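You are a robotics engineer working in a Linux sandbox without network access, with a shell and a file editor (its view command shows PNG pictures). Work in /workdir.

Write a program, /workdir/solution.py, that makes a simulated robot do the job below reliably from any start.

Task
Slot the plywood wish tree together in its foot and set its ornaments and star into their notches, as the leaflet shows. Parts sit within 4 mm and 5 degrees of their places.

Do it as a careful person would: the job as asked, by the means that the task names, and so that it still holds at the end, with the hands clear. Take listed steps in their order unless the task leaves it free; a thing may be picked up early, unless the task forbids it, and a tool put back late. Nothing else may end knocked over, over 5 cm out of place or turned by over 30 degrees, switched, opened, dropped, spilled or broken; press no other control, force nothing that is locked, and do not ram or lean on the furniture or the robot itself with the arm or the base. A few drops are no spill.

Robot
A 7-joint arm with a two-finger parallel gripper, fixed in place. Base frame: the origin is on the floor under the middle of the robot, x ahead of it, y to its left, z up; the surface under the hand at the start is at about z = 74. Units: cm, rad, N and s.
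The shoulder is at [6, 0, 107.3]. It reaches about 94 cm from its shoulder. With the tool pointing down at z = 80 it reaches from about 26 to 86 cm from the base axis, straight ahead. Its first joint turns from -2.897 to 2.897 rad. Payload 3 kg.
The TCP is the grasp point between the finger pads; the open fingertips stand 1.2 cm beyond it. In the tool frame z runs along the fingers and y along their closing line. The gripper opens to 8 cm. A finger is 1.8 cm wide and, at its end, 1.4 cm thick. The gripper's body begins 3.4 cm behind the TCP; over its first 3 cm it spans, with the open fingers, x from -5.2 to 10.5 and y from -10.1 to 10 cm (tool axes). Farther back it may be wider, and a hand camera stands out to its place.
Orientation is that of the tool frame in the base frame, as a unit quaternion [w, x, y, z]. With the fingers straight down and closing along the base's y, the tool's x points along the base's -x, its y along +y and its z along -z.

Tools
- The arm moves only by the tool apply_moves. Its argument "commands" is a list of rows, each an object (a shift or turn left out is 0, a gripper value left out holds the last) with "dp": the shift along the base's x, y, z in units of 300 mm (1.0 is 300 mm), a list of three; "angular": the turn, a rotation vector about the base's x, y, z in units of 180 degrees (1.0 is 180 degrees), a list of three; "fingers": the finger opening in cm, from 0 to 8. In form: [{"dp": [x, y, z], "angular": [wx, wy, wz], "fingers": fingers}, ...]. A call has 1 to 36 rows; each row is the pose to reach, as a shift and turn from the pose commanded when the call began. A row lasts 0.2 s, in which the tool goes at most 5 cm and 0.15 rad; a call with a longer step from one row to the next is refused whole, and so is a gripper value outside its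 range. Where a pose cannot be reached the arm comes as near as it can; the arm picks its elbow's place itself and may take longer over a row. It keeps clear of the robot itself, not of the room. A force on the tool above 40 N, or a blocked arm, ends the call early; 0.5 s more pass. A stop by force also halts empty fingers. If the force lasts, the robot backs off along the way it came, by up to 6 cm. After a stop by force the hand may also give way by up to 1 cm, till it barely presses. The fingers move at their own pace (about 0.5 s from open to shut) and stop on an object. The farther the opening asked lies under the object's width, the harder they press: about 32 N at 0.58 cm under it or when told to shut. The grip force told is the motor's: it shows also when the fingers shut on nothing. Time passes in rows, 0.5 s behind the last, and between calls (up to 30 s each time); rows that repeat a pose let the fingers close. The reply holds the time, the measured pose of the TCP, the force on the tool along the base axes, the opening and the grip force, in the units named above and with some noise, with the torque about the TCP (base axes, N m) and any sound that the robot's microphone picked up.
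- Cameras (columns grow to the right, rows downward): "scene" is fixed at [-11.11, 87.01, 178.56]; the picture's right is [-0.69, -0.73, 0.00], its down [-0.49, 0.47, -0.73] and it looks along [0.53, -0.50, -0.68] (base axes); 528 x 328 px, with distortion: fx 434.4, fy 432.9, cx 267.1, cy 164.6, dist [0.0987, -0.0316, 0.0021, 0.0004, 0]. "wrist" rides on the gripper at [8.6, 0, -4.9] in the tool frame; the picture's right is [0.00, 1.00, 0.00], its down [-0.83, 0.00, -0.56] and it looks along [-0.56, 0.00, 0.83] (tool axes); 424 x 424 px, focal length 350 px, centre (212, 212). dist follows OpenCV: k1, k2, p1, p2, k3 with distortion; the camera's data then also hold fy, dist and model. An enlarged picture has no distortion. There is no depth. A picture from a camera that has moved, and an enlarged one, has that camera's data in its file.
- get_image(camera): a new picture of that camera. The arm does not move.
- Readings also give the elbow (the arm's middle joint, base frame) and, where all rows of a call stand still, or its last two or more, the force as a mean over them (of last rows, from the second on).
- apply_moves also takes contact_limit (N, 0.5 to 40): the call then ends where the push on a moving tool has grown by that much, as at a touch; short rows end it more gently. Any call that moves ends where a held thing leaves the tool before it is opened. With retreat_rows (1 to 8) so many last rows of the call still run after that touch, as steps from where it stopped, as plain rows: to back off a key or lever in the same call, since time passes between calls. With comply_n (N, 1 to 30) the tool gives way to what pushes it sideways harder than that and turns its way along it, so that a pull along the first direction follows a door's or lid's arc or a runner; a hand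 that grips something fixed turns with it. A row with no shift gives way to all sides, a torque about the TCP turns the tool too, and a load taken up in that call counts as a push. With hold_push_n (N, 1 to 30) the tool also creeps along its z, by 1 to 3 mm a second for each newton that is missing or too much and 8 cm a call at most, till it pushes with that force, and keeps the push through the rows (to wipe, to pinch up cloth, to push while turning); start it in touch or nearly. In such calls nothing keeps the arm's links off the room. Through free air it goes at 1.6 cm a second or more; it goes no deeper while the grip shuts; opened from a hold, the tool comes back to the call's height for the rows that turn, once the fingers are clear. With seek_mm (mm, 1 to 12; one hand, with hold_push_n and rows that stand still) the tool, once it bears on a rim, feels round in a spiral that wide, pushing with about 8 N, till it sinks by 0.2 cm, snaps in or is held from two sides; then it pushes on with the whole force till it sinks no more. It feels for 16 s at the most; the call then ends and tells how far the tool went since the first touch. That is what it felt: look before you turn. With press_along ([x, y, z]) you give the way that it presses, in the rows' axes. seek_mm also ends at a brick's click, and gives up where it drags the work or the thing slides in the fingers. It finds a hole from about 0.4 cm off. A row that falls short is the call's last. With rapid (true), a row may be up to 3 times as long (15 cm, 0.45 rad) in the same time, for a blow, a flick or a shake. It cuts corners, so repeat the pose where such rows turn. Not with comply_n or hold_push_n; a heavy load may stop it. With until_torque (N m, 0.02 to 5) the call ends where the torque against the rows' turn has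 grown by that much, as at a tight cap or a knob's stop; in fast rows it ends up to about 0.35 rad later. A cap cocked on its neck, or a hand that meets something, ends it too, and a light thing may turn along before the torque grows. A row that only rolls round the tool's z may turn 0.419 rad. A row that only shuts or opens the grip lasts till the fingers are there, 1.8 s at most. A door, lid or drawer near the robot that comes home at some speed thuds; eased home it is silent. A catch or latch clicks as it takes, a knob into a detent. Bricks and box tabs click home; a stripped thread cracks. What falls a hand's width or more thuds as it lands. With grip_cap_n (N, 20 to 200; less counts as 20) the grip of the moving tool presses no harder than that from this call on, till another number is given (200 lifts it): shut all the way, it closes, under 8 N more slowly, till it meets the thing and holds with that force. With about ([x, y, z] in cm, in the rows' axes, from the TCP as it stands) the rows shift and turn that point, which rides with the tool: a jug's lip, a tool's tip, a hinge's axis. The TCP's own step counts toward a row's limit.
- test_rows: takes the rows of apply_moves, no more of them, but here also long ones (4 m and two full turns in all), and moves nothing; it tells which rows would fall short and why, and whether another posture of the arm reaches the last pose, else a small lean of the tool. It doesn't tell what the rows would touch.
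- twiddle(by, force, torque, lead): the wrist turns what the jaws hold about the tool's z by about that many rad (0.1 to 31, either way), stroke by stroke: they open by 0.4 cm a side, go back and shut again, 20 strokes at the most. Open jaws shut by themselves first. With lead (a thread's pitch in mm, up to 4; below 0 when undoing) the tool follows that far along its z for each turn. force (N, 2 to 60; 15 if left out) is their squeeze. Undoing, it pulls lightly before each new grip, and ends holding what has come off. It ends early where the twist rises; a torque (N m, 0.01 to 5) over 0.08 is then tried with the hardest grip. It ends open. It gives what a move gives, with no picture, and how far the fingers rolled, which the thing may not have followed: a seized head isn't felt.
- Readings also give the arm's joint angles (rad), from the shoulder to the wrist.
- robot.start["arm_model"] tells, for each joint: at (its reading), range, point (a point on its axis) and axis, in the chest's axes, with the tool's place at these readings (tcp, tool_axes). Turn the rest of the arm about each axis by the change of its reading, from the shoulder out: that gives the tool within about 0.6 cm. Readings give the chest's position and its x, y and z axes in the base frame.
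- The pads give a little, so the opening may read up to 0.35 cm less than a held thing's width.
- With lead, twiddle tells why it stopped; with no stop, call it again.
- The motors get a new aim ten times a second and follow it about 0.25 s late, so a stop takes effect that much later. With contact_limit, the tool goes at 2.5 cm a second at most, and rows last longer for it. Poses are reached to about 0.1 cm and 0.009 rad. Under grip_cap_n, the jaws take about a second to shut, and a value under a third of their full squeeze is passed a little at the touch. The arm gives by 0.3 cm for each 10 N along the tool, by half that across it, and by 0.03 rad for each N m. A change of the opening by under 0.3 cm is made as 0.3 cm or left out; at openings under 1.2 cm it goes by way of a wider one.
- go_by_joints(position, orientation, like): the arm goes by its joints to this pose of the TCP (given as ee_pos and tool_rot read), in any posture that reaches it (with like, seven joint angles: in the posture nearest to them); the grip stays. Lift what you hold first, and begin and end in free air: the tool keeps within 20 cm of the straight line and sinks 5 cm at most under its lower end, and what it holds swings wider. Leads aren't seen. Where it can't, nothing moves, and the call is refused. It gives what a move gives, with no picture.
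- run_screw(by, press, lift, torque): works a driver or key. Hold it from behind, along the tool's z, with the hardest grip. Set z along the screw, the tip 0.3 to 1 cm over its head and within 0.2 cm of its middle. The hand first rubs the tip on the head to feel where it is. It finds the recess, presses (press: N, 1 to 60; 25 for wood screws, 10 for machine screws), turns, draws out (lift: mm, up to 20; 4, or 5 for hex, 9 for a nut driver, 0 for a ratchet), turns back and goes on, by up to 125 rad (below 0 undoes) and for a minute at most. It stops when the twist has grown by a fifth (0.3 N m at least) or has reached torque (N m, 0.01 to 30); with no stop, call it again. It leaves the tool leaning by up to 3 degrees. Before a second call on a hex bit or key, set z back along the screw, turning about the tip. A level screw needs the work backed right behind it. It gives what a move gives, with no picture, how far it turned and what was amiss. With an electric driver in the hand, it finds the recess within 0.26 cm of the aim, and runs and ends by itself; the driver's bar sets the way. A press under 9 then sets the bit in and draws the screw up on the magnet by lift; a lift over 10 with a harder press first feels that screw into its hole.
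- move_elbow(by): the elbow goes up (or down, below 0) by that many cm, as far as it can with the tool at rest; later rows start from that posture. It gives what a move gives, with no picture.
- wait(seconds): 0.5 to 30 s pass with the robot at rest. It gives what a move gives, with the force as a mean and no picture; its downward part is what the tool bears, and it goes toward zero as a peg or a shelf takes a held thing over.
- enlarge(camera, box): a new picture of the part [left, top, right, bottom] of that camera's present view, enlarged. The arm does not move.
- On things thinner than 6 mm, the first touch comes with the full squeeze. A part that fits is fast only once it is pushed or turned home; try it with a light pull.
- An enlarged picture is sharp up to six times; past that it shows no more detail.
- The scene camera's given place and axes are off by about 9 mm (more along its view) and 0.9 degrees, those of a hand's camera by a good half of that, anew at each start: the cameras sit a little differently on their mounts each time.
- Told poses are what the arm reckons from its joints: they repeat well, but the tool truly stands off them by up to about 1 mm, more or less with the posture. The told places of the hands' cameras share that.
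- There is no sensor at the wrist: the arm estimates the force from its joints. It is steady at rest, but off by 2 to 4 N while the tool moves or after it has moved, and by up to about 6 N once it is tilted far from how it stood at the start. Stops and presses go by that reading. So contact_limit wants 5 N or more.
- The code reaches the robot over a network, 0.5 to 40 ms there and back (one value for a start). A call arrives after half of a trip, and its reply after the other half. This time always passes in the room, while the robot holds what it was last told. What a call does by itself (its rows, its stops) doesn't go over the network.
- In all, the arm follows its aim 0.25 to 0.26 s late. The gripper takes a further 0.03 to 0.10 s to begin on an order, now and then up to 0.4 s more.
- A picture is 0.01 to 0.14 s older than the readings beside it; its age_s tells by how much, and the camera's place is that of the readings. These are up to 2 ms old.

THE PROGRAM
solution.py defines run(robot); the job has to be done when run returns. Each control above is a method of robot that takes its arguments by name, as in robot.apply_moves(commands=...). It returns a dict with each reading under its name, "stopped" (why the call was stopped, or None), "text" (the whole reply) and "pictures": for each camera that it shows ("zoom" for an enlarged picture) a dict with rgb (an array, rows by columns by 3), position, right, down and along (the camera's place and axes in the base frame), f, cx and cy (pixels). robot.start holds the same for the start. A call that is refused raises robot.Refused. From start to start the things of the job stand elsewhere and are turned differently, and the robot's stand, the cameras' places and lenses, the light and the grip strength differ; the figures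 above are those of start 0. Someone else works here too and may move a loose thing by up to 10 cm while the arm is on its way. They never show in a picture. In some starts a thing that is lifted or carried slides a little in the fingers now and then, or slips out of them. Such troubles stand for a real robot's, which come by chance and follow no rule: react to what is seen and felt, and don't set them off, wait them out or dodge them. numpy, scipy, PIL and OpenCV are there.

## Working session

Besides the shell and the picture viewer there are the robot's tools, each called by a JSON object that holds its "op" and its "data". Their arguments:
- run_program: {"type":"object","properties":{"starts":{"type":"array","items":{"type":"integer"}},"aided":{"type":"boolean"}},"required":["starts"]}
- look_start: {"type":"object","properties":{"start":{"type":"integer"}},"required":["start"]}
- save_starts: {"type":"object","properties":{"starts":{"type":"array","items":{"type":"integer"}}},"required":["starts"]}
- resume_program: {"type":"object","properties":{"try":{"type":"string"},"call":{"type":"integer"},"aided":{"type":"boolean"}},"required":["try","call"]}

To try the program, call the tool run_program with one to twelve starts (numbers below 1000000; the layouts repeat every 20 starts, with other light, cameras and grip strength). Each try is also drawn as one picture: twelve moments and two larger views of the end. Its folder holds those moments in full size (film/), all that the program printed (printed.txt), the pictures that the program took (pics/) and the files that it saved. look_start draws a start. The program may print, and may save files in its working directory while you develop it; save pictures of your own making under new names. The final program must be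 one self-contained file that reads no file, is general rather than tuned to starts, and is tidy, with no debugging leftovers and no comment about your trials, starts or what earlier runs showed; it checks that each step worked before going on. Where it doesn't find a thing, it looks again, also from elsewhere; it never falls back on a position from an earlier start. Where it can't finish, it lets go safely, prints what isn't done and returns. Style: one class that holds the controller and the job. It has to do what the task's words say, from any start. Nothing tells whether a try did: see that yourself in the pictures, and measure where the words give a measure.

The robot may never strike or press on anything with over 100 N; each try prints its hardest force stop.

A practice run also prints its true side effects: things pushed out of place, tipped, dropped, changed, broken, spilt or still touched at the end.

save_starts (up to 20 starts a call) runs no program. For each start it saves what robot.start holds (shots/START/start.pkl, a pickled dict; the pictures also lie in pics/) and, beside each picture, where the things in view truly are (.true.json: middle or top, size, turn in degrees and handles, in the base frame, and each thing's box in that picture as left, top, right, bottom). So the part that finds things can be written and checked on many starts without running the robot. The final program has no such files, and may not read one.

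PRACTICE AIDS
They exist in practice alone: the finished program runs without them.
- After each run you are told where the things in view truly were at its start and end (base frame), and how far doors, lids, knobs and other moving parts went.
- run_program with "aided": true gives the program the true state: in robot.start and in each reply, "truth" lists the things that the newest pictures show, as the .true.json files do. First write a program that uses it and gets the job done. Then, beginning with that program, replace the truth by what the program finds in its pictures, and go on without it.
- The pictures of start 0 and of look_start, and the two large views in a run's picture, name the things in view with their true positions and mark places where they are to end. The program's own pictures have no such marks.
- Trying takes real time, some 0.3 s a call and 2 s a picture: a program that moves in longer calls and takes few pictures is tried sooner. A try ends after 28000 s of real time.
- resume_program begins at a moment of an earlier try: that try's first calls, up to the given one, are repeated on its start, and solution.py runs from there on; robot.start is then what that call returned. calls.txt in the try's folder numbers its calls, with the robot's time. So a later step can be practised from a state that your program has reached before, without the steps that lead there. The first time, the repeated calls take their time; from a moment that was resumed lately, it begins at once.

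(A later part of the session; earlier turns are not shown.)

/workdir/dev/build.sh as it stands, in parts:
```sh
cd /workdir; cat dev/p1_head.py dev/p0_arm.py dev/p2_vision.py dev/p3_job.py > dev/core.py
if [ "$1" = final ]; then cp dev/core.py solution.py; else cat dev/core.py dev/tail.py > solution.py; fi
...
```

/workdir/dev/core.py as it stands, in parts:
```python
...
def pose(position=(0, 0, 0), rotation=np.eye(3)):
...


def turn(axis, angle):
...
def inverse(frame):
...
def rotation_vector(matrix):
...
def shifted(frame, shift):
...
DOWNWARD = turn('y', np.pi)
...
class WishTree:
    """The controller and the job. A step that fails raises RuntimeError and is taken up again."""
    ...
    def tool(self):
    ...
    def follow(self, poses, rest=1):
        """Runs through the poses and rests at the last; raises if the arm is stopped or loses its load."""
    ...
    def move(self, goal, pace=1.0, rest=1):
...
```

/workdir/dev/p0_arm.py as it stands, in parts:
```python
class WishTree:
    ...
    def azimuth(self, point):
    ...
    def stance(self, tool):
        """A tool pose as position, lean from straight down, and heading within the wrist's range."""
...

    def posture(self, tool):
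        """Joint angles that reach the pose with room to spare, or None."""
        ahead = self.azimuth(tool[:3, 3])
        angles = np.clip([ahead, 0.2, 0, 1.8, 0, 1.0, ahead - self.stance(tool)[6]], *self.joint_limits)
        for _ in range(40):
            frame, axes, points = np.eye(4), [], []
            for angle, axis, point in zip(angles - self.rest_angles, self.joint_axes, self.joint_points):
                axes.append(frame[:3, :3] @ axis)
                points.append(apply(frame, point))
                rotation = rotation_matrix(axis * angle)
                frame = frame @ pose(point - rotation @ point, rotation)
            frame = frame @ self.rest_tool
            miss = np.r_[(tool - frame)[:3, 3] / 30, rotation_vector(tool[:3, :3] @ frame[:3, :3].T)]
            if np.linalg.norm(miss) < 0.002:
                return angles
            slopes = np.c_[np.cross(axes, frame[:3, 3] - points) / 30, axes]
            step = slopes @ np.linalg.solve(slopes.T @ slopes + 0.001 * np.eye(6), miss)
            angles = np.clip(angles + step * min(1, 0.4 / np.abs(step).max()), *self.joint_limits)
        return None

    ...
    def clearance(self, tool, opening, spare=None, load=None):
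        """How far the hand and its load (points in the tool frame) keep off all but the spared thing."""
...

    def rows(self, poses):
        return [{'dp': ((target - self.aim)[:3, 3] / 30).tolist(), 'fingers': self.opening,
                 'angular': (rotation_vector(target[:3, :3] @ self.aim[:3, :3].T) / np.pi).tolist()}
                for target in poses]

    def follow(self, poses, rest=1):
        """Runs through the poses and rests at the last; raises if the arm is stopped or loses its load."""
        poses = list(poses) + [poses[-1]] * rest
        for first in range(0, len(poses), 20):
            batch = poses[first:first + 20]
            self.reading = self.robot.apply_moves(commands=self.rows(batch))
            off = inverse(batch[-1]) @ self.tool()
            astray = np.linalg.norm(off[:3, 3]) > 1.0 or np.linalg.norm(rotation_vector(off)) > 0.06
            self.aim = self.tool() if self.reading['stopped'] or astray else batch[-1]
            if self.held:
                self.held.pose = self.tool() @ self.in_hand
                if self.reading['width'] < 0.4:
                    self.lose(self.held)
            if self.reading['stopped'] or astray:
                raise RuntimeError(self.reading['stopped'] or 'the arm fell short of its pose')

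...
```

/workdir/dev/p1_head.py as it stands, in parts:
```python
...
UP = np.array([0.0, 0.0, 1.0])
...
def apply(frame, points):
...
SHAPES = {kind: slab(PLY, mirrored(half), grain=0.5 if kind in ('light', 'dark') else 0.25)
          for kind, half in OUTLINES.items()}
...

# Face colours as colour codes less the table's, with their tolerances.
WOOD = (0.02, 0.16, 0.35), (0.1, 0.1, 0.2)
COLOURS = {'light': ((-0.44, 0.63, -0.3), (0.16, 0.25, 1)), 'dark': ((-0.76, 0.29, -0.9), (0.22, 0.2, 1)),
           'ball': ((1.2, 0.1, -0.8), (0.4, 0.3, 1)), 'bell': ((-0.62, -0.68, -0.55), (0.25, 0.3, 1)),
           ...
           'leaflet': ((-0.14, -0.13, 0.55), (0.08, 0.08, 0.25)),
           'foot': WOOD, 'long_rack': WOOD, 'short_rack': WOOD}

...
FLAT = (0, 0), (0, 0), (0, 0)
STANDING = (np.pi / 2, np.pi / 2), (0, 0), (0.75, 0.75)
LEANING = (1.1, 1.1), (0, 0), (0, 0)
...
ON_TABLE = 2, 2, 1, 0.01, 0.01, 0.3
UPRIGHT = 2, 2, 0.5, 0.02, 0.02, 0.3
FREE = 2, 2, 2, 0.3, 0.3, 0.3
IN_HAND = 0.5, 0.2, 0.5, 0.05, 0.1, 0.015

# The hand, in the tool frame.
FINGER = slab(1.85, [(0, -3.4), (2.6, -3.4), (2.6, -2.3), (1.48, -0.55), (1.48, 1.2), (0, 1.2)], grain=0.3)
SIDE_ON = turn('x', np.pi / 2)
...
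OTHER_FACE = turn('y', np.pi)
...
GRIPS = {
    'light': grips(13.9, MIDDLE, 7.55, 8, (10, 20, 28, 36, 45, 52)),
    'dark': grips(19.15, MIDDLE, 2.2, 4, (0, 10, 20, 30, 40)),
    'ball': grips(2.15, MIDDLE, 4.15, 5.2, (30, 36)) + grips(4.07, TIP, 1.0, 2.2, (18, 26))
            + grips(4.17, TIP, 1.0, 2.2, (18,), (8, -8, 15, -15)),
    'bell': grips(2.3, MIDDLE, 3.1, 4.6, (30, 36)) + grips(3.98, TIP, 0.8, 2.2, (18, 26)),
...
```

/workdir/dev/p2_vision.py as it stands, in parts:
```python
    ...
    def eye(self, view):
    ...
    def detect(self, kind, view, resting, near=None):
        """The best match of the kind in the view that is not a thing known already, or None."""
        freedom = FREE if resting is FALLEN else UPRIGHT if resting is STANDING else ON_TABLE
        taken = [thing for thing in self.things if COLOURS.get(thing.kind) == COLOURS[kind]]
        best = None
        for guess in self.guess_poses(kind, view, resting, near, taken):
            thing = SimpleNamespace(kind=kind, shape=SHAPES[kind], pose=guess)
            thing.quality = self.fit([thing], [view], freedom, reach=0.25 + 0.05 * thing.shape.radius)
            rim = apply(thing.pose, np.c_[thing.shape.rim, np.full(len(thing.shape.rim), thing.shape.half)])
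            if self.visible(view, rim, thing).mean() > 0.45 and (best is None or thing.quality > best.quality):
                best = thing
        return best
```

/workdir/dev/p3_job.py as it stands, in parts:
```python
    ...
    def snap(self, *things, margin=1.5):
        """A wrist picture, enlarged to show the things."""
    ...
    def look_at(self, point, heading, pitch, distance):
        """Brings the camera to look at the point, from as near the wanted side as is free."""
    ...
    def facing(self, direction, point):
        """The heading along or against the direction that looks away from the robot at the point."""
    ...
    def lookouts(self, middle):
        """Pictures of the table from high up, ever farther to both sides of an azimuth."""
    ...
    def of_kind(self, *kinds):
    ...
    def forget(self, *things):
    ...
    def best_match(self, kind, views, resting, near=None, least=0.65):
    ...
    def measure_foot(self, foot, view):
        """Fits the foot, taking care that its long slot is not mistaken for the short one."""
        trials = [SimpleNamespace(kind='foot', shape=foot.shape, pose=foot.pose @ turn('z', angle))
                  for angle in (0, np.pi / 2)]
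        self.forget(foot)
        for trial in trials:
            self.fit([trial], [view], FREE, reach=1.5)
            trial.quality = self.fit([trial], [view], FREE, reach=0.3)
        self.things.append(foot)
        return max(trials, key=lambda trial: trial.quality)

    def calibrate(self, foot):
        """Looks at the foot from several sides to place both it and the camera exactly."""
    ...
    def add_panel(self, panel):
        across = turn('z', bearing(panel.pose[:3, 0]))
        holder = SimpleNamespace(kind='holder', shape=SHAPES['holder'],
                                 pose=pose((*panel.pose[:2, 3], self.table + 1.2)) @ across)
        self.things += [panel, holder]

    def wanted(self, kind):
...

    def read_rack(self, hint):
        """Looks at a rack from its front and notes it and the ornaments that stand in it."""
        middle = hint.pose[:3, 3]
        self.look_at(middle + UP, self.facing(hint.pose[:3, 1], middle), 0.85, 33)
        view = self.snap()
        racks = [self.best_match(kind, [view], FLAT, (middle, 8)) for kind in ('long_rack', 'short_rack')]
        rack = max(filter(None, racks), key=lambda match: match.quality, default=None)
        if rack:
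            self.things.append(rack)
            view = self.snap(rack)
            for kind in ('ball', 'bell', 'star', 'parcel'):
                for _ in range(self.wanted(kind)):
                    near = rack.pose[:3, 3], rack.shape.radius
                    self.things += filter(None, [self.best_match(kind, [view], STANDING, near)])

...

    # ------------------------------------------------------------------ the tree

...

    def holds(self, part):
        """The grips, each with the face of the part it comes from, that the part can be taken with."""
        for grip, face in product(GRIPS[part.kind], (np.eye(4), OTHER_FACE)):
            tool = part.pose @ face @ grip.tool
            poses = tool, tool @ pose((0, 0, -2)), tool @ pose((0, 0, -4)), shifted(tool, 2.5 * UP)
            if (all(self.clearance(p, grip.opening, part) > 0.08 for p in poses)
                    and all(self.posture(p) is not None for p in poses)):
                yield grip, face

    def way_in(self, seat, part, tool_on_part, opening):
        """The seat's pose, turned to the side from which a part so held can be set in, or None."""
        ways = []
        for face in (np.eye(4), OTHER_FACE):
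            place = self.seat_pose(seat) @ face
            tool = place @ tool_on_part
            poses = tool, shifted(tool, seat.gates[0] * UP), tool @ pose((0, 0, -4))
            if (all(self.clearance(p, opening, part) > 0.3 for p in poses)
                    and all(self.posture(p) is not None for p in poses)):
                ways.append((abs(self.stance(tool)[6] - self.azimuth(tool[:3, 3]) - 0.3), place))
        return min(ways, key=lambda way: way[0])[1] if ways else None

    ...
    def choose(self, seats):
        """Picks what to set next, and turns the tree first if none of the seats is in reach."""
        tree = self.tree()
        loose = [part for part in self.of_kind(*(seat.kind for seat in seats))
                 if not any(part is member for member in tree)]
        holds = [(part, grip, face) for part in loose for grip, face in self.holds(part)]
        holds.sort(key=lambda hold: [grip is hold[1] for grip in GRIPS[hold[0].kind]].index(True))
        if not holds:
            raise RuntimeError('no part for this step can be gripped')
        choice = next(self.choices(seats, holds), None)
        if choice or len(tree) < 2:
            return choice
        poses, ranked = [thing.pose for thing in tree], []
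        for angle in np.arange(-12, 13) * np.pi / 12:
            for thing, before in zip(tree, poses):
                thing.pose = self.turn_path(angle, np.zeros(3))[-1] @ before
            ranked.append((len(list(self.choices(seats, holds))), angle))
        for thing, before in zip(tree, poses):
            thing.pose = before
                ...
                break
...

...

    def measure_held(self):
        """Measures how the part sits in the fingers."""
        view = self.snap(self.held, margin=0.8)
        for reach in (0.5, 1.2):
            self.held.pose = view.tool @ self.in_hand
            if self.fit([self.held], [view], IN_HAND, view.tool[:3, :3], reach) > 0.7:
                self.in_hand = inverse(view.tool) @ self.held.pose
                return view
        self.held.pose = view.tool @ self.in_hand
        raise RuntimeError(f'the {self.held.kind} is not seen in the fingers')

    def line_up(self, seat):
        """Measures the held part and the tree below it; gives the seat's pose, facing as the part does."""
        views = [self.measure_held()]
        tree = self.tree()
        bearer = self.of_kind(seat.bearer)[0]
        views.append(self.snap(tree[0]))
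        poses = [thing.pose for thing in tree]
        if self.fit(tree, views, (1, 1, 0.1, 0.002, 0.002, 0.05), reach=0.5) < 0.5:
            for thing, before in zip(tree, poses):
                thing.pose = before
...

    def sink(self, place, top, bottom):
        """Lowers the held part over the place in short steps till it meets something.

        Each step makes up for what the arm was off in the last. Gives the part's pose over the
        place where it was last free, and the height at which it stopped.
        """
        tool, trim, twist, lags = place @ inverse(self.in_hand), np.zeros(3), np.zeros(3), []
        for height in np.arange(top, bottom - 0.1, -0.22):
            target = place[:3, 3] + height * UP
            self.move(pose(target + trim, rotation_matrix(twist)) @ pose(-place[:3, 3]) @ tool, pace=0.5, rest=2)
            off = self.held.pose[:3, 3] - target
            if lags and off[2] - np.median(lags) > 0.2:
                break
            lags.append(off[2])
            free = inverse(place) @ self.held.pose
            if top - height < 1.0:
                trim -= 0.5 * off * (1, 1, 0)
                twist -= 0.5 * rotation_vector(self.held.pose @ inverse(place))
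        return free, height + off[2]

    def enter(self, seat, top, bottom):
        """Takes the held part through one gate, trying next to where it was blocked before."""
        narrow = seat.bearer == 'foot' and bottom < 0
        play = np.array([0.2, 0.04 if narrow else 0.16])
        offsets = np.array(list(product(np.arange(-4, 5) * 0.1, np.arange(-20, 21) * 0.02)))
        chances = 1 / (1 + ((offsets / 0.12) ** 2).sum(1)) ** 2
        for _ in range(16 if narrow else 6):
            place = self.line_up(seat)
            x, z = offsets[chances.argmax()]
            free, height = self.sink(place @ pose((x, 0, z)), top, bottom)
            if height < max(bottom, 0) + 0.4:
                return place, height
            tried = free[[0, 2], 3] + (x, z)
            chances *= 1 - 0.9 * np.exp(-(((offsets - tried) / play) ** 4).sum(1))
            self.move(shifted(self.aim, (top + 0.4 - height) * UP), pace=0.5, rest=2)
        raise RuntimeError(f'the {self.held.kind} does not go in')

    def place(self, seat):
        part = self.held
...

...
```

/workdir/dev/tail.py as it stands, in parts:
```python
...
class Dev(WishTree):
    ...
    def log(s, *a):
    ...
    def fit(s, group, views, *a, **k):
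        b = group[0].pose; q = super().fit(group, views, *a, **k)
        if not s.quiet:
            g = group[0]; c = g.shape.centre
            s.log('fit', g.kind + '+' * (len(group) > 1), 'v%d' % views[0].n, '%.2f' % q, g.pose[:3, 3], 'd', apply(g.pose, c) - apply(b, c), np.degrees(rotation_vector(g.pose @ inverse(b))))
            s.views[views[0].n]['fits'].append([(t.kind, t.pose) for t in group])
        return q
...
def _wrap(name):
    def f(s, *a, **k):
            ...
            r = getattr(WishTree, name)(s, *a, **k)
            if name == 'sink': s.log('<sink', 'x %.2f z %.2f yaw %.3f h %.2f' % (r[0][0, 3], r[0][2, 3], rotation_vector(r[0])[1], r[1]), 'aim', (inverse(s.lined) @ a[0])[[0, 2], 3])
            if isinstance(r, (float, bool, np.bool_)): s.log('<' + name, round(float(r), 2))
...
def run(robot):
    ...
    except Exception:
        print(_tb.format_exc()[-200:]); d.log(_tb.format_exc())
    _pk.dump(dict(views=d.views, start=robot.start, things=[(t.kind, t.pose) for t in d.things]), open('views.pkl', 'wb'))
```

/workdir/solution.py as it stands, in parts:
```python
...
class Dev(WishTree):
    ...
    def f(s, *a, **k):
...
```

```bash
cd /workdir; python3 dev/vw.py x 014_start5:53 014_start5:55 014_start16:2 014_start16:12; awk '$1>=74 && $1<=102 || $1>=276' runs/014_start5/log.txt | grep '  at' | sed 's/  */ /g' | cut -c1-90;  grep -v 'File\|\^\|~' runs/014_start3/log.txt | awk '$1>=46' | sed 's/  */ /g' | cut -c1-330 | grep -v detect | head -12
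```

```text
 74 at [71.59 12.14 92.33] e [0.04 0. 0. ] F [0.8, -0.7, -1.4] w 7.49 q [ 0.46 0.5 -0.33 1
 76 at [71.61 12.1 91.85] e [ 0.04 -0.04 -0. ] F [1.8, -0.8, -2.2] w 7.49 
 77 at [71.59 12.12 91.61] e [ 0.04 -0.03 -0.02] F [1.9, -1.6, -3.2] w 7.49 
 78 at [71.59 12.16 91.42] e [ 0.05 -0. 0.01] F [0.4, -2.5, 0.1] w 7.49 
 79 at [71.57 12.17 91.19] e [ 0.04 0.02 -0. ] F [1.4, -1.0, -0.9] w 7.49 
 80 at [71.58 12.18 90.97] e [ 0.05 0.05 -0. ] F [2.8, -1.2, 0.4] w 7.49 
 81 at [71.59 12.17 90.76] e [0.06 0.06 0.01] F [0.9, -1.7, -0.3] w 7.49 
 82 at [71.58 12.14 90.75] e [0.05 0.03 0.22] F [1.8, -0.6, 5.3] w 7.49 
 84 at [71.55 12.1 92.05] e [ 0.02 -0.01 0.02] F [0.4, -2.0, -0.6] w 7.49 
 86 at [71.62 12.17 91.82] e [ 0.05 0.03 -0.03] F [0.9, -4.2, -1.2] w 7.49 
 87 at [71.64 12.17 91.61] e [ 0.09 0.04 -0.02] F [1.0, -1.6, -1.1] w 7.49 
 88 at [71.59 12.13 91.43] e [0.07 0.01 0.02] F [0.3, -1.6, 0.7] w 7.49 
 89 at [71.57 12.14 91.18] e [ 0.06 0.01 -0.01] F [1.4, -1.6, -1.8] w 7.49 
 90 at [71.55 12.13 90.93] e [ 0.04 0. -0.04] F [0.5, -1.5, 0.1] w 7.49 
 91 at [71.54 12.11 90.75] e [ 0.02 -0.03 0. ] F [1.4, -1.6, -0.5] w 7.49 
 92 at [71.56 12.1 90.74] e [ 0.04 -0.04 0.21] F [1.9, -2.5, 3.1] w 7.49 
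 94 at [71.53 12.12 92.06] e [ 0.01 -0.02 0.03] F [0.2, -1.0, -0.8] w 7.49 
 96 at [71.6 12.17 91.81] e [ 0.03 0.02 -0.04] F [-1.4, -0.6, -1.1] w 7.49 
 97 at [71.57 12.21 91.59] e [ 0.01 0.07 -0.04] F [0.6, -0.5, -1.0] w 7.49 
 98 at [71.6 12.08 91.37] e [ 0.04 -0.02 -0.04] F [1.2, 0.1, -0.1] w 7.49 
 99 at [71.52 12.15 91.15] e [-0.03 0.01 -0.04] F [0.9, 0.3, -0.8] w 7.49 
 100 at [71.67 12.13 90.93] e [ 0.1 -0.01 -0.04] F [-0.2, -0.1, 0.1] w 7.49 
 101 at [71.58 12.18 90.76] e [0.06 0.04 0.01] F [0.8, -0.7, -1.5] w 7.49 
 102 at [71.6 12.16 90.75] e [0.08 0.02 0.22] F [0.6, -0.5, 2.9] w 7.49 
 276 at [66.99 4.12 84.62] e [0.08 0.1 0.02] F [0.3, -1.0, 0.9] w 3.08 q [ 0.18 0.49 -0.15
 278 at [66.98 4.12 84.13] e [ 0.01 0.09 -0.04] F [-0.4, -2.7, -0.1] w 3.08 
 280 at [67.06 4.05 83.9 ] e [ 0.1 0.06 -0.05] F [0.6, -2.4, 1.7] w 3.08 
 281 at [66.92 4.05 83.72] e [ 0.01 0.07 -0.01] F [2.5, -1.1, -1.4] w 3.08 
 282 at [66.98 4.02 83.49] e [ 0.04 0.05 -0.02] F [1.2, -1.7, 0.0] w 3.08 
 283 at [66.99 4. 83.28] e [ 0.06 0.02 -0.01] F [0.9, -1.0, 0.7] w 3.08 
 284 at [66.93 4.08 83.09] e [0.01 0.08 0.02] F [1.1, -1.6, -0.7] w 3.08 
 285 at [66.93 4.08 82.83] e [ 0.01 0.08 -0.02] F [2.5, 0.7, 0.0] w 3.08 
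 286 at [66.95 4.09 82.65] e [0.03 0.09 0.02] F [1.2, -0.6, 1.5] w 3.08 
 287 at [66.93 4.09 82.43] e [0.01 0.09 0.02] F [0.0, -1.5, 0.3] w 3.08 
 289 at [66.94 4.1 82.21] e [0.02 0.1 0.02] F [-0.4, -1.9, 1.4] w 3.08 
 290 at [66.96 4.1 81.99] e [0.04 0.1 0.02] F [0.6, -1.8, 0.2] w 3.08 
 291 at [66.96 4.1 81.77] e [0.04 0.1 0.02] F [1.1, -2.0, 0.7] w 3.08 
 292 at [66.91 4.05 81.58] e [-0.01 0.05 0.05] F [-0.7, -4.0, 2.7] w 2.77 
 293 at [66.97 3.98 81.52] e [ 0.05 -0.02 0.21] F [-0.3, -4.2, 6.4] w 2.77 
 294 at [67.01 3.95 81.48] e [ 0.09 -0.05 0.39] F [-0.4, -5.8, 9.3] w 2.77 
 297 at [66.95 4.12 84.13] e [ 0.03 0.12 -0.04] F [1.6, 0.0, -0.4] w 0.67 q [ 0.15 0.5 -0.
 50 at [38.95 49.25 95.66] e [0.01 0.01 0.04] F [-0.2, -1.2, -1.5] w 8.0 q [ 0.55 0.31 0.51 2.02 -0.51 0.92 1.89] 
 50 >pick light w7.5/10 
 50 TEST would fall short: row 22, 23, 24, 25, 26, 27, 28, 29, 30 (row 22: joint 7 at its end (1 is at the shoulder); short by 0.2 cm and 1.693 rad; another posture of the arm reaches the last pose)
 50 TEST would fall short: row 22, 23, 24, 25, 26, 27, 28, 29, 30 (row 22: joint 7 at its end (1 is at the shoulder); short by 0.4 cm and 1.606 rad; another posture of the arm reaches the last pose)
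 50 TEST would fall short: row 22, 23, 24, 25, 26, 27, 28, 29, 30 (row 22: joint 7 at its end (1 is at the shoulder); short by 0.4 cm and 1.606 rad; another posture of the arm reaches the last pose)
 50 TEST would fall short: row 22, 23, 24, 25, 26, 27, 28, 29, 30 (row 22: joint 7 at its end (1 is at the shoulder); short by 0.4 cm and 1.588 rad; another posture of the arm reaches the last pose)
 50 TEST would fall short: row 21, 22, 23, 24, 25, 26, 27, 28, 29, 30 (row 21: joint 2, 7 at its end (1 is at the shoulder); short by 0.4 cm and 1.676 rad; another posture of the arm reaches the last pose)
 50 TEST would fall short: row 21, 22, 23, 24, 25, 26, 27, 28, 29, 30 (row 21: joint 7 at its end (1 is at the shoulder); short by 0.4 cm and 1.606 rad; another posture of the arm reaches the last pose)
 50 >unwind
 58 at [ 33.33 40.93 119.96] e [-0.05 0. 0. ] F [1.1, 0.8, -2.4] w 8.0 q [ 0.5 -0.26 0.51 2. -0.12 1.35 1.55] 
 60 TEST would fall short: row 23, 24, 25, 26, 27, 28, 29, 30 (row 23: joint 2, 7 at its end (1 is at the shoulder); short by 0.5 cm and 1.484 rad; another posture of the arm reaches the last pose)
 60 TEST would fall short: row 22, 23, 24, 25, 26, 27, 28, 29, 30 (row 22: joint 7 at its end (1 is at the shoulder); short by 0.5 cm and 1.553 rad; another posture of the arm reaches the last pose)
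```

View /workdir/dev/m.png

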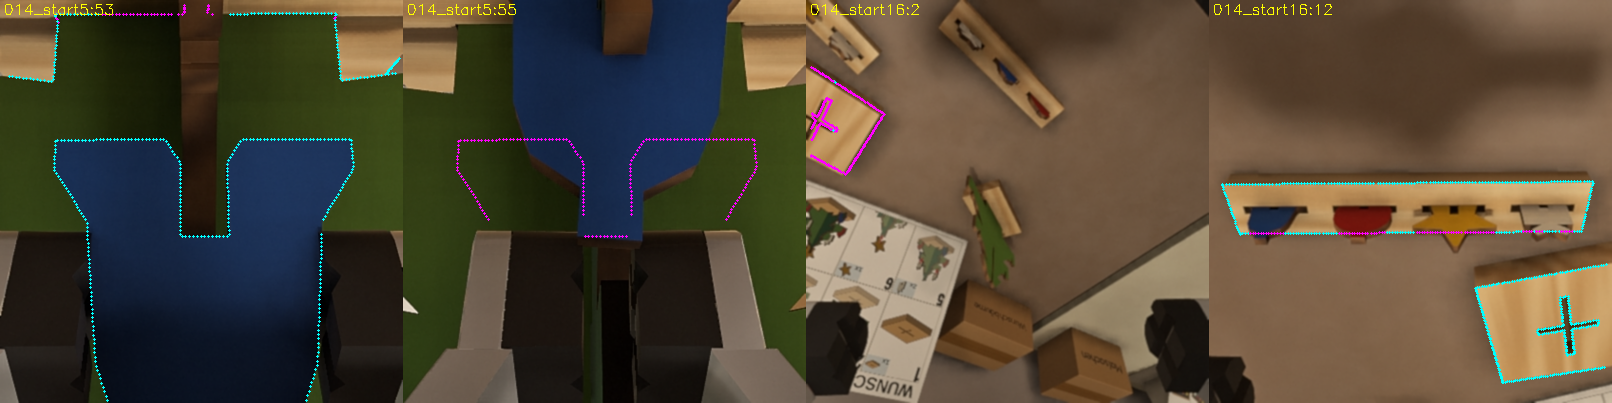

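```bash
cd /workdir; cat dev/core.py > solution.py; cat >> solution.py <<'E'

def run(robot):
    np.set_printoptions(precision=3,suppress=True,linewidth=200)
    w=WishTree(robot); f=open('log.txt','w')
    base=pose((68,12,104))@turn('z',1.0)@turn('y',-0.17)@DOWNWARD
    w.move(base,pace=4,rest=3); tip=pose((2.4,0,13.7))
    def e(t): return np.r_[((w.tool()@tip)-(t@tip))[:3,3], rotation_vector(w.tool()@inverse(t))*10]
    def test(name,targets,fn):
        E=[]
        for t in targets: fn(t); E.append(e(t))
        E=np.array(E); print(name,'mean',E.mean(0),'sd',E.std(0),'dsd',np.diff(E,axis=0).std(0)[:3],file=f); return E
    E=test('x steps .02',[shifted(base,(0.02*k,0,0)) for k in range(14)],lambda t:w.move(t,.5,2)); print(E[:,0],E[:,1],file=f)
    test('same',[base]*6,lambda t:w.move(t,.5,2))
    test('z .22',[shifted(base,(0,0,-0.22*k)) for k in range(14)],lambda t:w.move(t,.5,2))
    test('z .22 rest5',[shifted(base,(0,0,-0.22*k)) for k in range(13,0,-1)],lambda t:w.move(t,.5,5))
    test('z .22 rest0',[shifted(base,(0,0,-0.22*k)) for k in range(14)],lambda t:w.move(t,.5,0))
    test('z .6 slow',[shifted(base,(0,0,-0.6*k)) for k in range(8,-4,-1)],lambda t:w.move(t,.1,2))
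    test('z .6 fast',[shifted(base,(0,0,-0.6*k)) for k in range(-3,9)],lambda t:w.move(t,1,2))
    def tap(t): w.move(shifted(t,(0,0,.4)),.5,1); w.move(t,.5,2)
    test('tap',[base]*10,tap)
    def dith(t): w.follow([shifted(t,(0,0,a)) for a in (.4,.4,0,0,.2,.2,0,0,.1,0)],2)
    test('dither',[base]*8,dith)
    f.close()
E
```

```text
(no output)
```

{"op": "run_program", "data": {"starts": [5], "aided": true}}

```text
start 5: the program ran to its end; ended at 178 s after 115 calls; force stops 0; side effects: none; picture: runs/015_start5/film.png
truly, at the start (base frame, cm): tree foot middle [71.7, 12.2, 75.3], turned 150.0 degrees; light green tree panel middle [72.1, 40.8, 83.1], turned -101.0 degrees; dark green tree panel middle [69.9, -17.5, 84.9], turned -124.0 degrees; ball ornament middle [51.1, 36.5, 76.9], turned -97.0 degrees; bell ornament middle [50.3, 29.9, 76.9], turned -97.0 degrees; parcel ornament middle [49.4, 23.4, 76.9], turned -97.0 degrees; parcel ornament middle [51.5, 11.8, 76.9], turned -88.0 degrees; star ornament middle [51.7, 5.2, 77.4], turned -88.0 degrees; ball ornament middle [51.9, -1.4, 76.9], turned -88.0 degrees; bell ornament middle [52.2, -8.0, 76.9], turned -88.0 degrees; ornament holder middle [51.8, 1.9, 74.8], turned -88.0 degrees; panel holder middle [69.9, -17.5, 75.2], turned -124.0 degrees
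truly, at the end (base frame, cm): tree foot middle [71.7, 12.2, 75.3], turned 150.0 degrees; light green tree panel middle [72.1, 40.8, 83.1], turned -101.0 degrees; dark green tree panel middle [69.9, -17.5, 84.9], turned -124.0 degrees; ball ornament middle [51.1, 36.5, 76.9], turned -97.0 degrees; bell ornament middle [50.3, 29.9, 76.9], turned -97.0 degrees; parcel ornament middle [49.4, 23.4, 76.9], turned -97.0 degrees; parcel ornament middle [51.5, 11.8, 76.9], turned -88.0 degrees; star ornament middle [51.7, 5.2, 77.4], turned -88.0 degrees; ball ornament middle [51.9, -1.4, 76.9], turned -88.0 degrees; bell ornament middle [52.2, -8.0, 76.9], turned -88.0 degrees; leaflet middle [93.8, 18.0, 87.3], turned -91.0 degrees; ornament holder middle [51.8, 1.9, 74.8], turned -88.0 degrees; ornament holder middle [50.3, 29.9, 74.8], turned -97.0 degrees; panel holder middle [72.1, 40.8, 75.2], turned -101.0 degrees; panel holder middle [69.9, -17.5, 75.2], turned -124.0 degrees
```

```bash
cd /workdir; cat runs/015*/log.txt
```

```text
x steps .02 mean [ 0.006  0.031 -0.017  0.02  -0.022 -0.019] sd [0.023 0.032 0.01  0.    0.    0.   ] dsd [0.033 0.037 0.01 ]
[ 0.01 -0.01 -0.03  0.01 -0.01 -0.03  0.03  0.01 -0.01  0.05  0.03  0.01 -0.01  0.03] [ 0.008  0.008  0.008  0.078  0.078  0.078 -0.002 -0.002 -0.002  0.048  0.048  0.048  0.048 -0.012]
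same mean [ 0.03   0.08  -0.02   0.02  -0.022 -0.019] sd [0.    0.004 0.    0.    0.    0.   ] dsd [0.    0.004 0.   ]
z .22 mean [ 0.042  0.049  0.005  0.02  -0.022 -0.019] sd [0.015 0.02  0.021 0.    0.    0.   ] dsd [0.014 0.013 0.033]
z .22 rest5 mean [ 0.041  0.031 -0.029  0.02  -0.022 -0.019] sd [0.013 0.011 0.016 0.    0.    0.   ] dsd [0.016 0.014 0.026]
z .22 rest0 mean [ 0.027  0.029 -0.005  0.02  -0.022 -0.019] sd [0.018 0.013 0.016 0.    0.    0.   ] dsd [0.024 0.016 0.017]
z .6 slow mean [ 0.047  0.049 -0.02   0.02  -0.022 -0.019] sd [0.03  0.019 0.035 0.    0.    0.   ] dsd [0.034 0.021 0.043]
z .6 fast mean [ 0.054  0.03  -0.003  0.02  -0.022 -0.019] sd [0.016 0.009 0.029 0.    0.    0.   ] dsd [0.017 0.013 0.044]
tap mean [ 0.009 -0.009  0.006  0.02  -0.022 -0.019] sd [0.01  0.013 0.017 0.    0.    0.   ] dsd [0.014 0.017 0.029]
dither mean [ 0.02   0.012 -0.     0.02  -0.022 -0.019] sd [0.011 0.017 0.034 0.    0.    0.   ] dsd [0.018 0.021 0.063]
```

```bash
cd /workdir; cat dev/core.py > solution.py; cat >> solution.py <<'E'

def run(robot):
    np.set_printoptions(precision=3,suppress=True,linewidth=200)
    w=WishTree(robot); f=open('log.txt','w'); rs=np.random.default_rng(1)
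    base=pose((68,12,104))@turn('z',1.0)@turn('y',-0.17)@DOWNWARD
    w.move(base,pace=4,rest=3); tip=pose((2.4,0,13.7))
    print(w.reading['tool_rot'],w.reading['ee_pos'],w.reading['joint angles'],w.reading['text'][:300],file=f)
    def e(t): return np.r_[((w.tool()@tip)-(t@tip))[:3,3], rotation_vector(w.tool()@inverse(t))*10]
    def test(name,fn,n=14):
        E=[]; t0=w.reading['time']
        for k in range(n):
            t=shifted(base,np.r_[rs.normal(size=2)*.08,0]); fn(t); E.append(e(t))
        E=np.array(E); print(name,'mean',E.mean(0),'sd',E.std(0),'%.1fs'%((w.reading['time']-t0)/n),file=f); return E
    U=lambda t,h: shifted(t,(0,0,h))
    def A(t): w.move(U(t,.8),.5,2); w.move(t,.5,2)
    def B(t): w.move(U(t,.8),.5,2); w.move(U(t,.3),.5,1); w.move(U(t,.8),.5,1); w.move(t,.5,2)
    def C(t): w.follow([shifted(t,(0,a,.8)) for a in (.3,.3,-.2,-.2,.1,.1,-.05,-.05,0)],2); w.move(t,.5,2)
    def F(t): w.follow([U(t,.8),U(t,.8),U(t,.8),t],2)
    def D(t):
        trim=np.zeros(3)
        for k in range(5):
            w.follow([shifted(t,trim+(0,0,h)) for h in (.9,.9,.35)],2); off=e(U(t,.35))[:3]*(1,1,0)
            if abs(off[1])<.02: break
            trim-=.5*off
        w.move(shifted(t,trim),.5,2)
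    def G(t):
        trim=np.zeros(3); w.move(U(t,.8),.5,1)
        for k in range(6):
            w.move(shifted(t,trim+(0,0,.35)),.5,2); off=e(U(t,.35))[:3]*(1,1,0)
            if abs(off[1])<.025: break
            trim-=.6*off
        w.move(shifted(t,trim),.5,2)
    for n,fn in zip('ABCFDG',(A,B,C,F,D,G)): test(n,fn)
    f.close()
E
```

```text
(no output)
```

{"op": "run_program", "data": {"starts": [5], "aided": true}}

```text
start 5: the program ran to its end; ended at 361 s after 243 calls; force stops 0; side effects: none; picture: runs/016_start5/film.png
truly, at the start (base frame, cm): tree foot middle [71.7, 12.2, 75.3], turned 150.0 degrees; light green tree panel middle [72.1, 40.8, 83.1], turned -101.0 degrees; dark green tree panel middle [69.9, -17.5, 84.9], turned -124.0 degrees; ball ornament middle [51.1, 36.5, 76.9], turned -97.0 degrees; bell ornament middle [50.3, 29.9, 76.9], turned -97.0 degrees; parcel ornament middle [49.4, 23.4, 76.9], turned -97.0 degrees; parcel ornament middle [51.5, 11.8, 76.9], turned -88.0 degrees; star ornament middle [51.7, 5.2, 77.4], turned -88.0 degrees; ball ornament middle [51.9, -1.4, 76.9], turned -88.0 degrees; bell ornament middle [52.2, -8.0, 76.9], turned -88.0 degrees; ornament holder middle [51.8, 1.9, 74.8], turned -88.0 degrees; panel holder middle [69.9, -17.5, 75.2], turned -124.0 degrees
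truly, at the end (base frame, cm): tree foot middle [71.7, 12.2, 75.3], turned 150.0 degrees; light green tree panel middle [72.1, 40.8, 83.1], turned -101.0 degrees; dark green tree panel middle [69.9, -17.5, 84.9], turned -124.0 degrees; ball ornament middle [51.1, 36.5, 76.9], turned -97.0 degrees; bell ornament middle [50.3, 29.9, 76.9], turned -97.0 degrees; parcel ornament middle [49.4, 23.4, 76.9], turned -97.0 degrees; parcel ornament middle [51.5, 11.8, 76.9], turned -88.0 degrees; star ornament middle [51.7, 5.2, 77.4], turned -88.0 degrees; ball ornament middle [51.9, -1.4, 76.9], turned -88.0 degrees; bell ornament middle [52.2, -8.0, 76.9], turned -88.0 degrees; leaflet middle [93.8, 18.0, 87.3], turned -91.0 degrees; ornament holder middle [51.8, 1.9, 74.8], turned -88.0 degrees; ornament holder middle [50.3, 29.9, 74.8], turned -97.0 degrees; panel holder middle [72.1, 40.8, 75.2], turned -101.0 degrees; panel holder middle [69.9, -17.5, 75.2], turned -124.0 degrees
```

```bash
cd /workdir; cat runs/016*/log.txt
```

```text
[0.073, -0.479, 0.874, 0.042] [68.01, 11.96, 104.01] [0.363, 0.227, -0.215, 1.89, 0.222, 0.93, -0.972] time: 4.2
ee_pos: [68.01, 11.96, 104.01]
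tool_rot: [0.073, -0.479, 0.874, 0.042]
ft_force: [0.0, -1.3, 1.2]
mean force: [0.58, -1.3, 0.96]
wrist_torque: [0.02, -0.09, 0.03]
width: 7.99
grasp_force: 0.0
joint angles: [0.363, 0.227, -0.215, 1.89, 0.222, 0.93, -0.972]
elbow: [20.61, 3.72, 136.32]
joint
A mean [-0.043  0.018  0.005  0.007  0.037  0.03 ] sd [0.015 0.018 0.027 0.    0.    0.   ] 3.0s
B mean [-0.059  0.004 -0.017  0.006  0.036  0.043] sd [0.025 0.028 0.024 0.    0.001 0.014] 5.3s
C mean [-0.066 -0.003 -0.007  0.009  0.036  0.057] sd [0.025 0.028 0.03  0.006 0.003 0.001] 4.2s
F mean [-0.089 -0.004 -0.003  0.006  0.035  0.057] sd [0.03  0.029 0.025 0.    0.    0.   ] 1.7s
D mean [-0.05   0.012 -0.006  0.007  0.037  0.032] sd [0.055 0.024 0.018 0.    0.001 0.007] 5.8s
G mean [-0.075  0.005 -0.012  0.007  0.037  0.03 ] sd [0.068 0.026 0.023 0.    0.    0.   ] 5.5s
```

```bash
cd /workdir/dev; python3 - <<'E'
import re
s=open('p0_arm.py').read()
a=s.index("    def rows(self, poses):"); b=s.index("    def follow(")
s=s[:a]+'''    def rows(self, poses):
        rows, turned = [], np.zeros(3)
        for target in poses:
            short = rotation_vector(target @ inverse(self.aim)) / np.pi
            long = short * (1 - 2 / (np.linalg.norm(short) + 1e-9))
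            turned = min(short, long, key=lambda vector: np.linalg.norm(vector - turned))
            rows.append({'dp': ((target - self.aim)[:3, 3] / 30).tolist(), 'angular': turned.tolist(),
                         'fingers': self.opening})
        return rows

'''+s[b:]
s=s.replace('''    def posture(self, tool):''','''    def awkwardness(self, tool):
        """How far the hand is turned from looking away from the robot."""
        return abs(self.stance(tool)[6] - self.azimuth(tool[:3, 3]) - 0.3)

    def posture(self, tool):''')
open('p0_arm.py','w').write(s)

s=open('p1_head.py').read()
s=s.replace("IN_HAND = 0.5,","IN_SLOT = 0.4, 0.4, 0.15, 0.04, 0.04, 0.08\nIN_HAND = 0.5,")
s=s.replace("'foot': WOOD, 'long_rack'","'foot': WOOD, 'holder': WOOD, 'long_rack'")
s=s.replace('''# Face colours''','''ORNAMENTS = 'ball', 'bell', 'star', 'parcel'
RACK_SLOTS = {'long_rack': (-9.9, -3.3, 3.3, 9.9), 'short_rack': (-6.6, 0, 6.6)}

# Face colours''')
open('p1_head.py','w').write(s)

s=open('p3_job.py').read()
a=s.index("    def read_rack(self, hint):"); b=s.index("    # ------------------------------------------------------------------ the tree")
s=s[:a]+'''    def read_holder(self, hint):
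        """Looks at a panel from its front and notes it and the holder that it stands in."""
        middle = apply(hint.pose, hint.shape.centre)
        self.things.append(hint)
        try:
            self.look_at(middle, self.facing(hint.pose[:3, 2], middle), 0.8, 36)
        finally:
            self.forget(hint)
        panel = self.best_match(hint.kind, [self.snap()], STANDING, (middle, 12), least=0.75)
        if panel:
            self.add_panel(panel)

    def read_rack(self, hint):
        """Looks at a rack from its front and notes it and the ornaments that stand in it."""
        middle = hint.pose[:3, 3]
        self.look_at(middle + UP, self.facing(hint.pose[:3, 1], middle), 0.85, 33)
        view = self.snap()
        racks = [self.best_match(kind, [view], FLAT, (middle, 8), least=0.55) for kind in RACK_SLOTS]
        rack = max(filter(None, racks), key=lambda match: match.quality ** 2 * match.shape.radius, default=None)
        if rack:
            self.things.append(rack)
            view = self.snap(rack)
            for x in RACK_SLOTS[rack.kind]:
                trials = [new_thing(kind, rack.pose @ pose((x, 0, -0.1)) @ SIDE_ON)
                          for kind in ORNAMENTS if self.wanted(kind)]
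                for trial in trials:
                    trial.quality = self.fit([trial], [view], IN_SLOT, reach=0.4)
                self.things += sorted((t for t in trials if t.quality > 0.65), key=lambda t: t.quality)[-1:]

    def survey(self):
        """Finds the foot, the leaflet and the parts in their holders and racks."""
        for view in self.lookouts(self.azimuth(self.aim[:3, 3])):
            foot = self.best_match('foot', [view], FLAT, (self.shoulder, 100), least=0.7)
            if foot:
                break
        else:
            raise RuntimeError('the foot is not to be seen')
        self.things.append(foot)
        views = list(islice(self.lookouts(self.azimuth(foot.pose[:3, 3])), 3))
        self.things += filter(None, [self.best_match('leaflet', views, LEANING, (foot.pose[:3, 3], 45))])
        hints = [self.best_match(kind, views, STANDING, (self.shoulder, 100), 0.4) for kind in ('light', 'dark')]
        self.things += filter(None, hints)
        if not self.calibrate(foot):
            raise RuntimeError('the foot did not stay where it was seen')
        for thing in self.of_kind('leaflet'):
            self.fit([thing], views, ON_TABLE, reach=1.5)
        for hint in filter(None, hints):
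            self.forget(hint)
            if self.fit([hint], views, UPRIGHT, reach=1.0) > 0.7:
                self.add_panel(hint)
            else:
                self.read_holder(hint)
        for view in views:
            for _ in range(2):
                hint = self.best_match('short_rack', [view], FLAT, (self.shoulder, 100), least=0.7)
                if hint:
                    self.read_rack(hint)

'''+s[b:]
s=s.replace("""[SimpleNamespace(kind='foot', shape=foot.shape, pose=foot.pose @ turn('z', angle))
                  for angle in (0, np.pi / 2)]""","""[new_thing('foot', foot.pose @ turn('z', angle)) for angle in (0, np.pi / 2)]""")
s=s.replace("""        holder = SimpleNamespace(kind='holder', shape=SHAPES['holder'],
                                 pose=pose((*panel.pose[:2, 3], self.table + 1.2)) @ across)
        self.things += [panel, holder]""","""        self.things += [panel, new_thing('holder', pose((*panel.pose[:2, 3], self.table + 1.2)) @ across)]""")
s=s.replace("""        for grip, face in product(GRIPS[part.kind], (np.eye(4), OTHER_FACE)):
            tool = part.pose""","""        for grip, face in sorted(product(GRIPS[part.kind], (np.eye(4), OTHER_FACE)), key=lambda hold: effort(*hold)):
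            tool = part.pose""")
a=s.index("    def holds(self, part):"); b=s.index("    def way_in(")
s=s[:a]+'''    def holds(self, parts):
        """The ways to take one of the parts, the best first: the part, the grip and the face it comes from."""
        found = []
        for part in parts:
            for (rank, grip), face in product(enumerate(GRIPS[part.kind]), (np.eye(4), OTHER_FACE)):
                tool = part.pose @ face @ grip.tool
                poses = tool, tool @ pose((0, 0, -2)), tool @ pose((0, 0, -4)), shifted(tool, 2.5 * UP)
                if (all(self.clearance(p, grip.opening, part) > 0.08 for p in poses)
                        and all(self.posture(p) is not None for p in poses)):
                    found.append((rank + self.awkwardness(tool), part, grip, face))
        return [hold[1:] for hold in sorted(found, key=lambda hold: hold[0])]

'''+s[b:]
s=s.replace("""        holds = [(part, grip, face) for part in loose for grip, face in self.holds(part)]
        holds.sort(key=lambda hold: [grip is hold[1] for grip in GRIPS[hold[0].kind]].index(True))
""","""        holds = self.holds(loose)
""")
s=s.replace("ways.append((abs(self.stance(tool)[6] - self.azimuth(tool[:3, 3]) - 0.3), place))","ways.append((self.awkwardness(tool), place))")
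a=s.index("    def measure_held(self):"); b=s.index("    def line_up(")
s=s[:a]+'''    def measure_held(self):
        """Measures how the part sits in the fingers; it may have slid down or swung in them."""
        part = self.held
        for _ in range(2):
            view = self.snap(part, margin=0.8)
            part.pose = view.tool @ self.in_hand
            if self.fit([part], [view], IN_HAND, view.tool[:3, :3], 0.5) > 0.75:
                self.in_hand = inverse(view.tool) @ part.pose
                return view
            view = self.snap()
            trials = [new_thing(part.kind, shifted(view.tool @ turn('y', swing) @ turn('x', roll), -drop * UP)
                                @ self.in_hand)
                      for drop, swing, roll in product((0, 0.8, 1.6, 2.4), (0, 0.3, -0.3), (0, 0.2, -0.2))]
            self.forget(part)
            best = max(trials, key=lambda trial: self.fit([trial], [view], SLID, view.tool[:3, :3], 0.8))
            self.things.append(part)
            part.pose, self.in_hand = best.pose, inverse(view.tool) @ best.pose
        raise RuntimeError(f'the {part.kind} is not seen in the fingers')

'''+s[b:]
s=s.replace("        bearer = self.of_kind(seat.bearer)[0]\n","")
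a=s.index("    def sink("); b=s.index("    def place(")
s=s[:a]+'''    def sink(self, place, top, bottom):
        """Lowers the held part over the place in short steps till it meets something.

        Gives its pose over the place where it was last free.
        """
        drift = self.aim @ self.in_hand @ inverse(self.held.pose)
        shift = apply(drift, self.held.pose[:3, 3]) - self.held.pose[:3, 3]
        tool = pose(place[:3, 3] + shift) @ turn('z', rotation_vector(drift)[2]) @ pose(-place[:3, 3]) @ place
        lags = []
        for height in [top, *np.arange(top - 0.8, bottom - 0.1, -0.25)]:
            self.move(shifted(tool @ inverse(self.in_hand), height * UP), pace=0.5, rest=2)
            lags.append(self.held.pose[2, 3] - height)
            if lags[-1] - np.median(lags[:-1] or lags) > 0.18:
                break
            free = inverse(place) @ self.held.pose
        return free

    def enter(self, seat, top, bottom):
        """Takes the held part through one gate, trying next to where it was blocked before."""
        narrow = seat.bearer == 'foot' and bottom < 0
        play = np.array([0.2, 0.035 if narrow else 0.16])
        offsets = np.array(list(product(np.arange(-4, 5) * 0.1, np.arange(-20, 21) * 0.02)))
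        chances = 1 / (1 + ((offsets / 0.1) ** 2).sum(1)) ** 2
        for _ in range(16 if narrow else 6):
            place, width = self.line_up(seat), self.reading['width']
            x, z = offsets[chances.argmax()]
            tried = self.sink(place @ pose((x, 0, z)), top, bottom)[[0, 2], 3] + (x, z)
            if abs(self.reading['width'] - width) > 0.08:
                self.measure_held()
            height = (self.held.pose - place)[2, 3]
            if height < max(bottom, 0) + 0.4:
                return place, height
            chances *= 1 - 0.8 * np.exp(-(((offsets - tried) / play) ** 4).sum(1))
            self.move(shifted(self.aim, (top + 0.3 - height) * UP), pace=0.5, rest=2)
        raise RuntimeError(f'the {self.held.kind} does not go in')

'''+s[b:]
open('p3_job.py','w').write(s)
s=open('p2_vision.py').read()
s=s.replace("thing = SimpleNamespace(kind=kind, shape=SHAPES[kind], pose=guess)","thing = new_thing(kind, guess)")
open('p2_vision.py','w').write(s)
s=open('p1_head.py').read()
s=s.replace("IN_HAND = 0.5, 0.2, 0.5, 0.05, 0.1, 0.015\n","IN_HAND = 0.5, 0.2, 0.5, 0.05, 0.1, 0.015\nSLID = 1, 0.4, 1, 0.2, 0.2, 0.05\n")
s=s.replace('''ORNAMENTS = 'ball\'''','''ORNAMENTS = 'ball\'''').replace('''

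# Face colours''','''


def new_thing(kind, place):
    return SimpleNamespace(kind=kind, shape=SHAPES[kind], pose=place)


# Face colours''')
open('p1_head.py','w').write(s)
s=open('tail.py').read()
s=s.replace("""(r[0][0, 3], r[0][2, 3], rotation_vector(r[0])[1], r[1])""","""(r[0, 3], r[2, 3], rotation_vector(r)[1], (s.held.pose - a[0])[2, 3])""")
s=s.replace("read_rack","read_rack read_holder")
s=s.replace("""        if not s.quiet:
""","""        if not s.quiet and (q > 0.55 or a[0] not in (SLID, IN_SLOT)):
""")
s=s.replace("""            s.log('fit', g.kind + '+' * (len(group) > 1), 'v%d' % views[0].n, '%.2f' % q, g.pose[:3, 3], 'd', apply(g.pose, c) - apply(b, c), np.degrees(rotation_vector(g.pose @ inverse(b))))
""","""            d = np.linalg.norm(apply(g.pose, c) - apply(b, c)); r = np.degrees(np.linalg.norm(rotation_vector(g.pose @ inverse(b))))
            s.log('fit' if d > 0.25 or r > 2 or q < 0.72 else '  ok', g.kind + '+' * (len(group) > 1), 'v%d' % views[0].n, '%.2f' % q, g.pose[:3, 3], 'd%.2f r%.1f' % (d, r))
""")
s=s.replace("""print(_tb.format_exc()[-200:]); d.log(_tb.format_exc())""","""print(_tb.format_exc().splitlines()[-1]); open('trace.txt', 'w').write(_tb.format_exc())""")
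open('tail.py','w').write(s)
E
sed -i "s/grep -v '   at \\\\|>sink'/grep -v \"   at \\\\|>sink\\\\|\${X:-   ok }\"/" lg.sh; cat lg.sh; sh build.sh
```

```text
# usage: lg.sh run [from-time] [to-time]
awk -v a=${2:-0} -v b=${3:-99999} '$1+0>=a && $1+0<=b' /workdir/runs/$1/log.txt | grep -v "   at \|>sink\|${X:-   ok }" | sed 's/\([^ ]\)  */\1 /g; s/\[ /[/g; s/ \]/]/g' | cut -c1-${W:-120}
1161 solution.py
```

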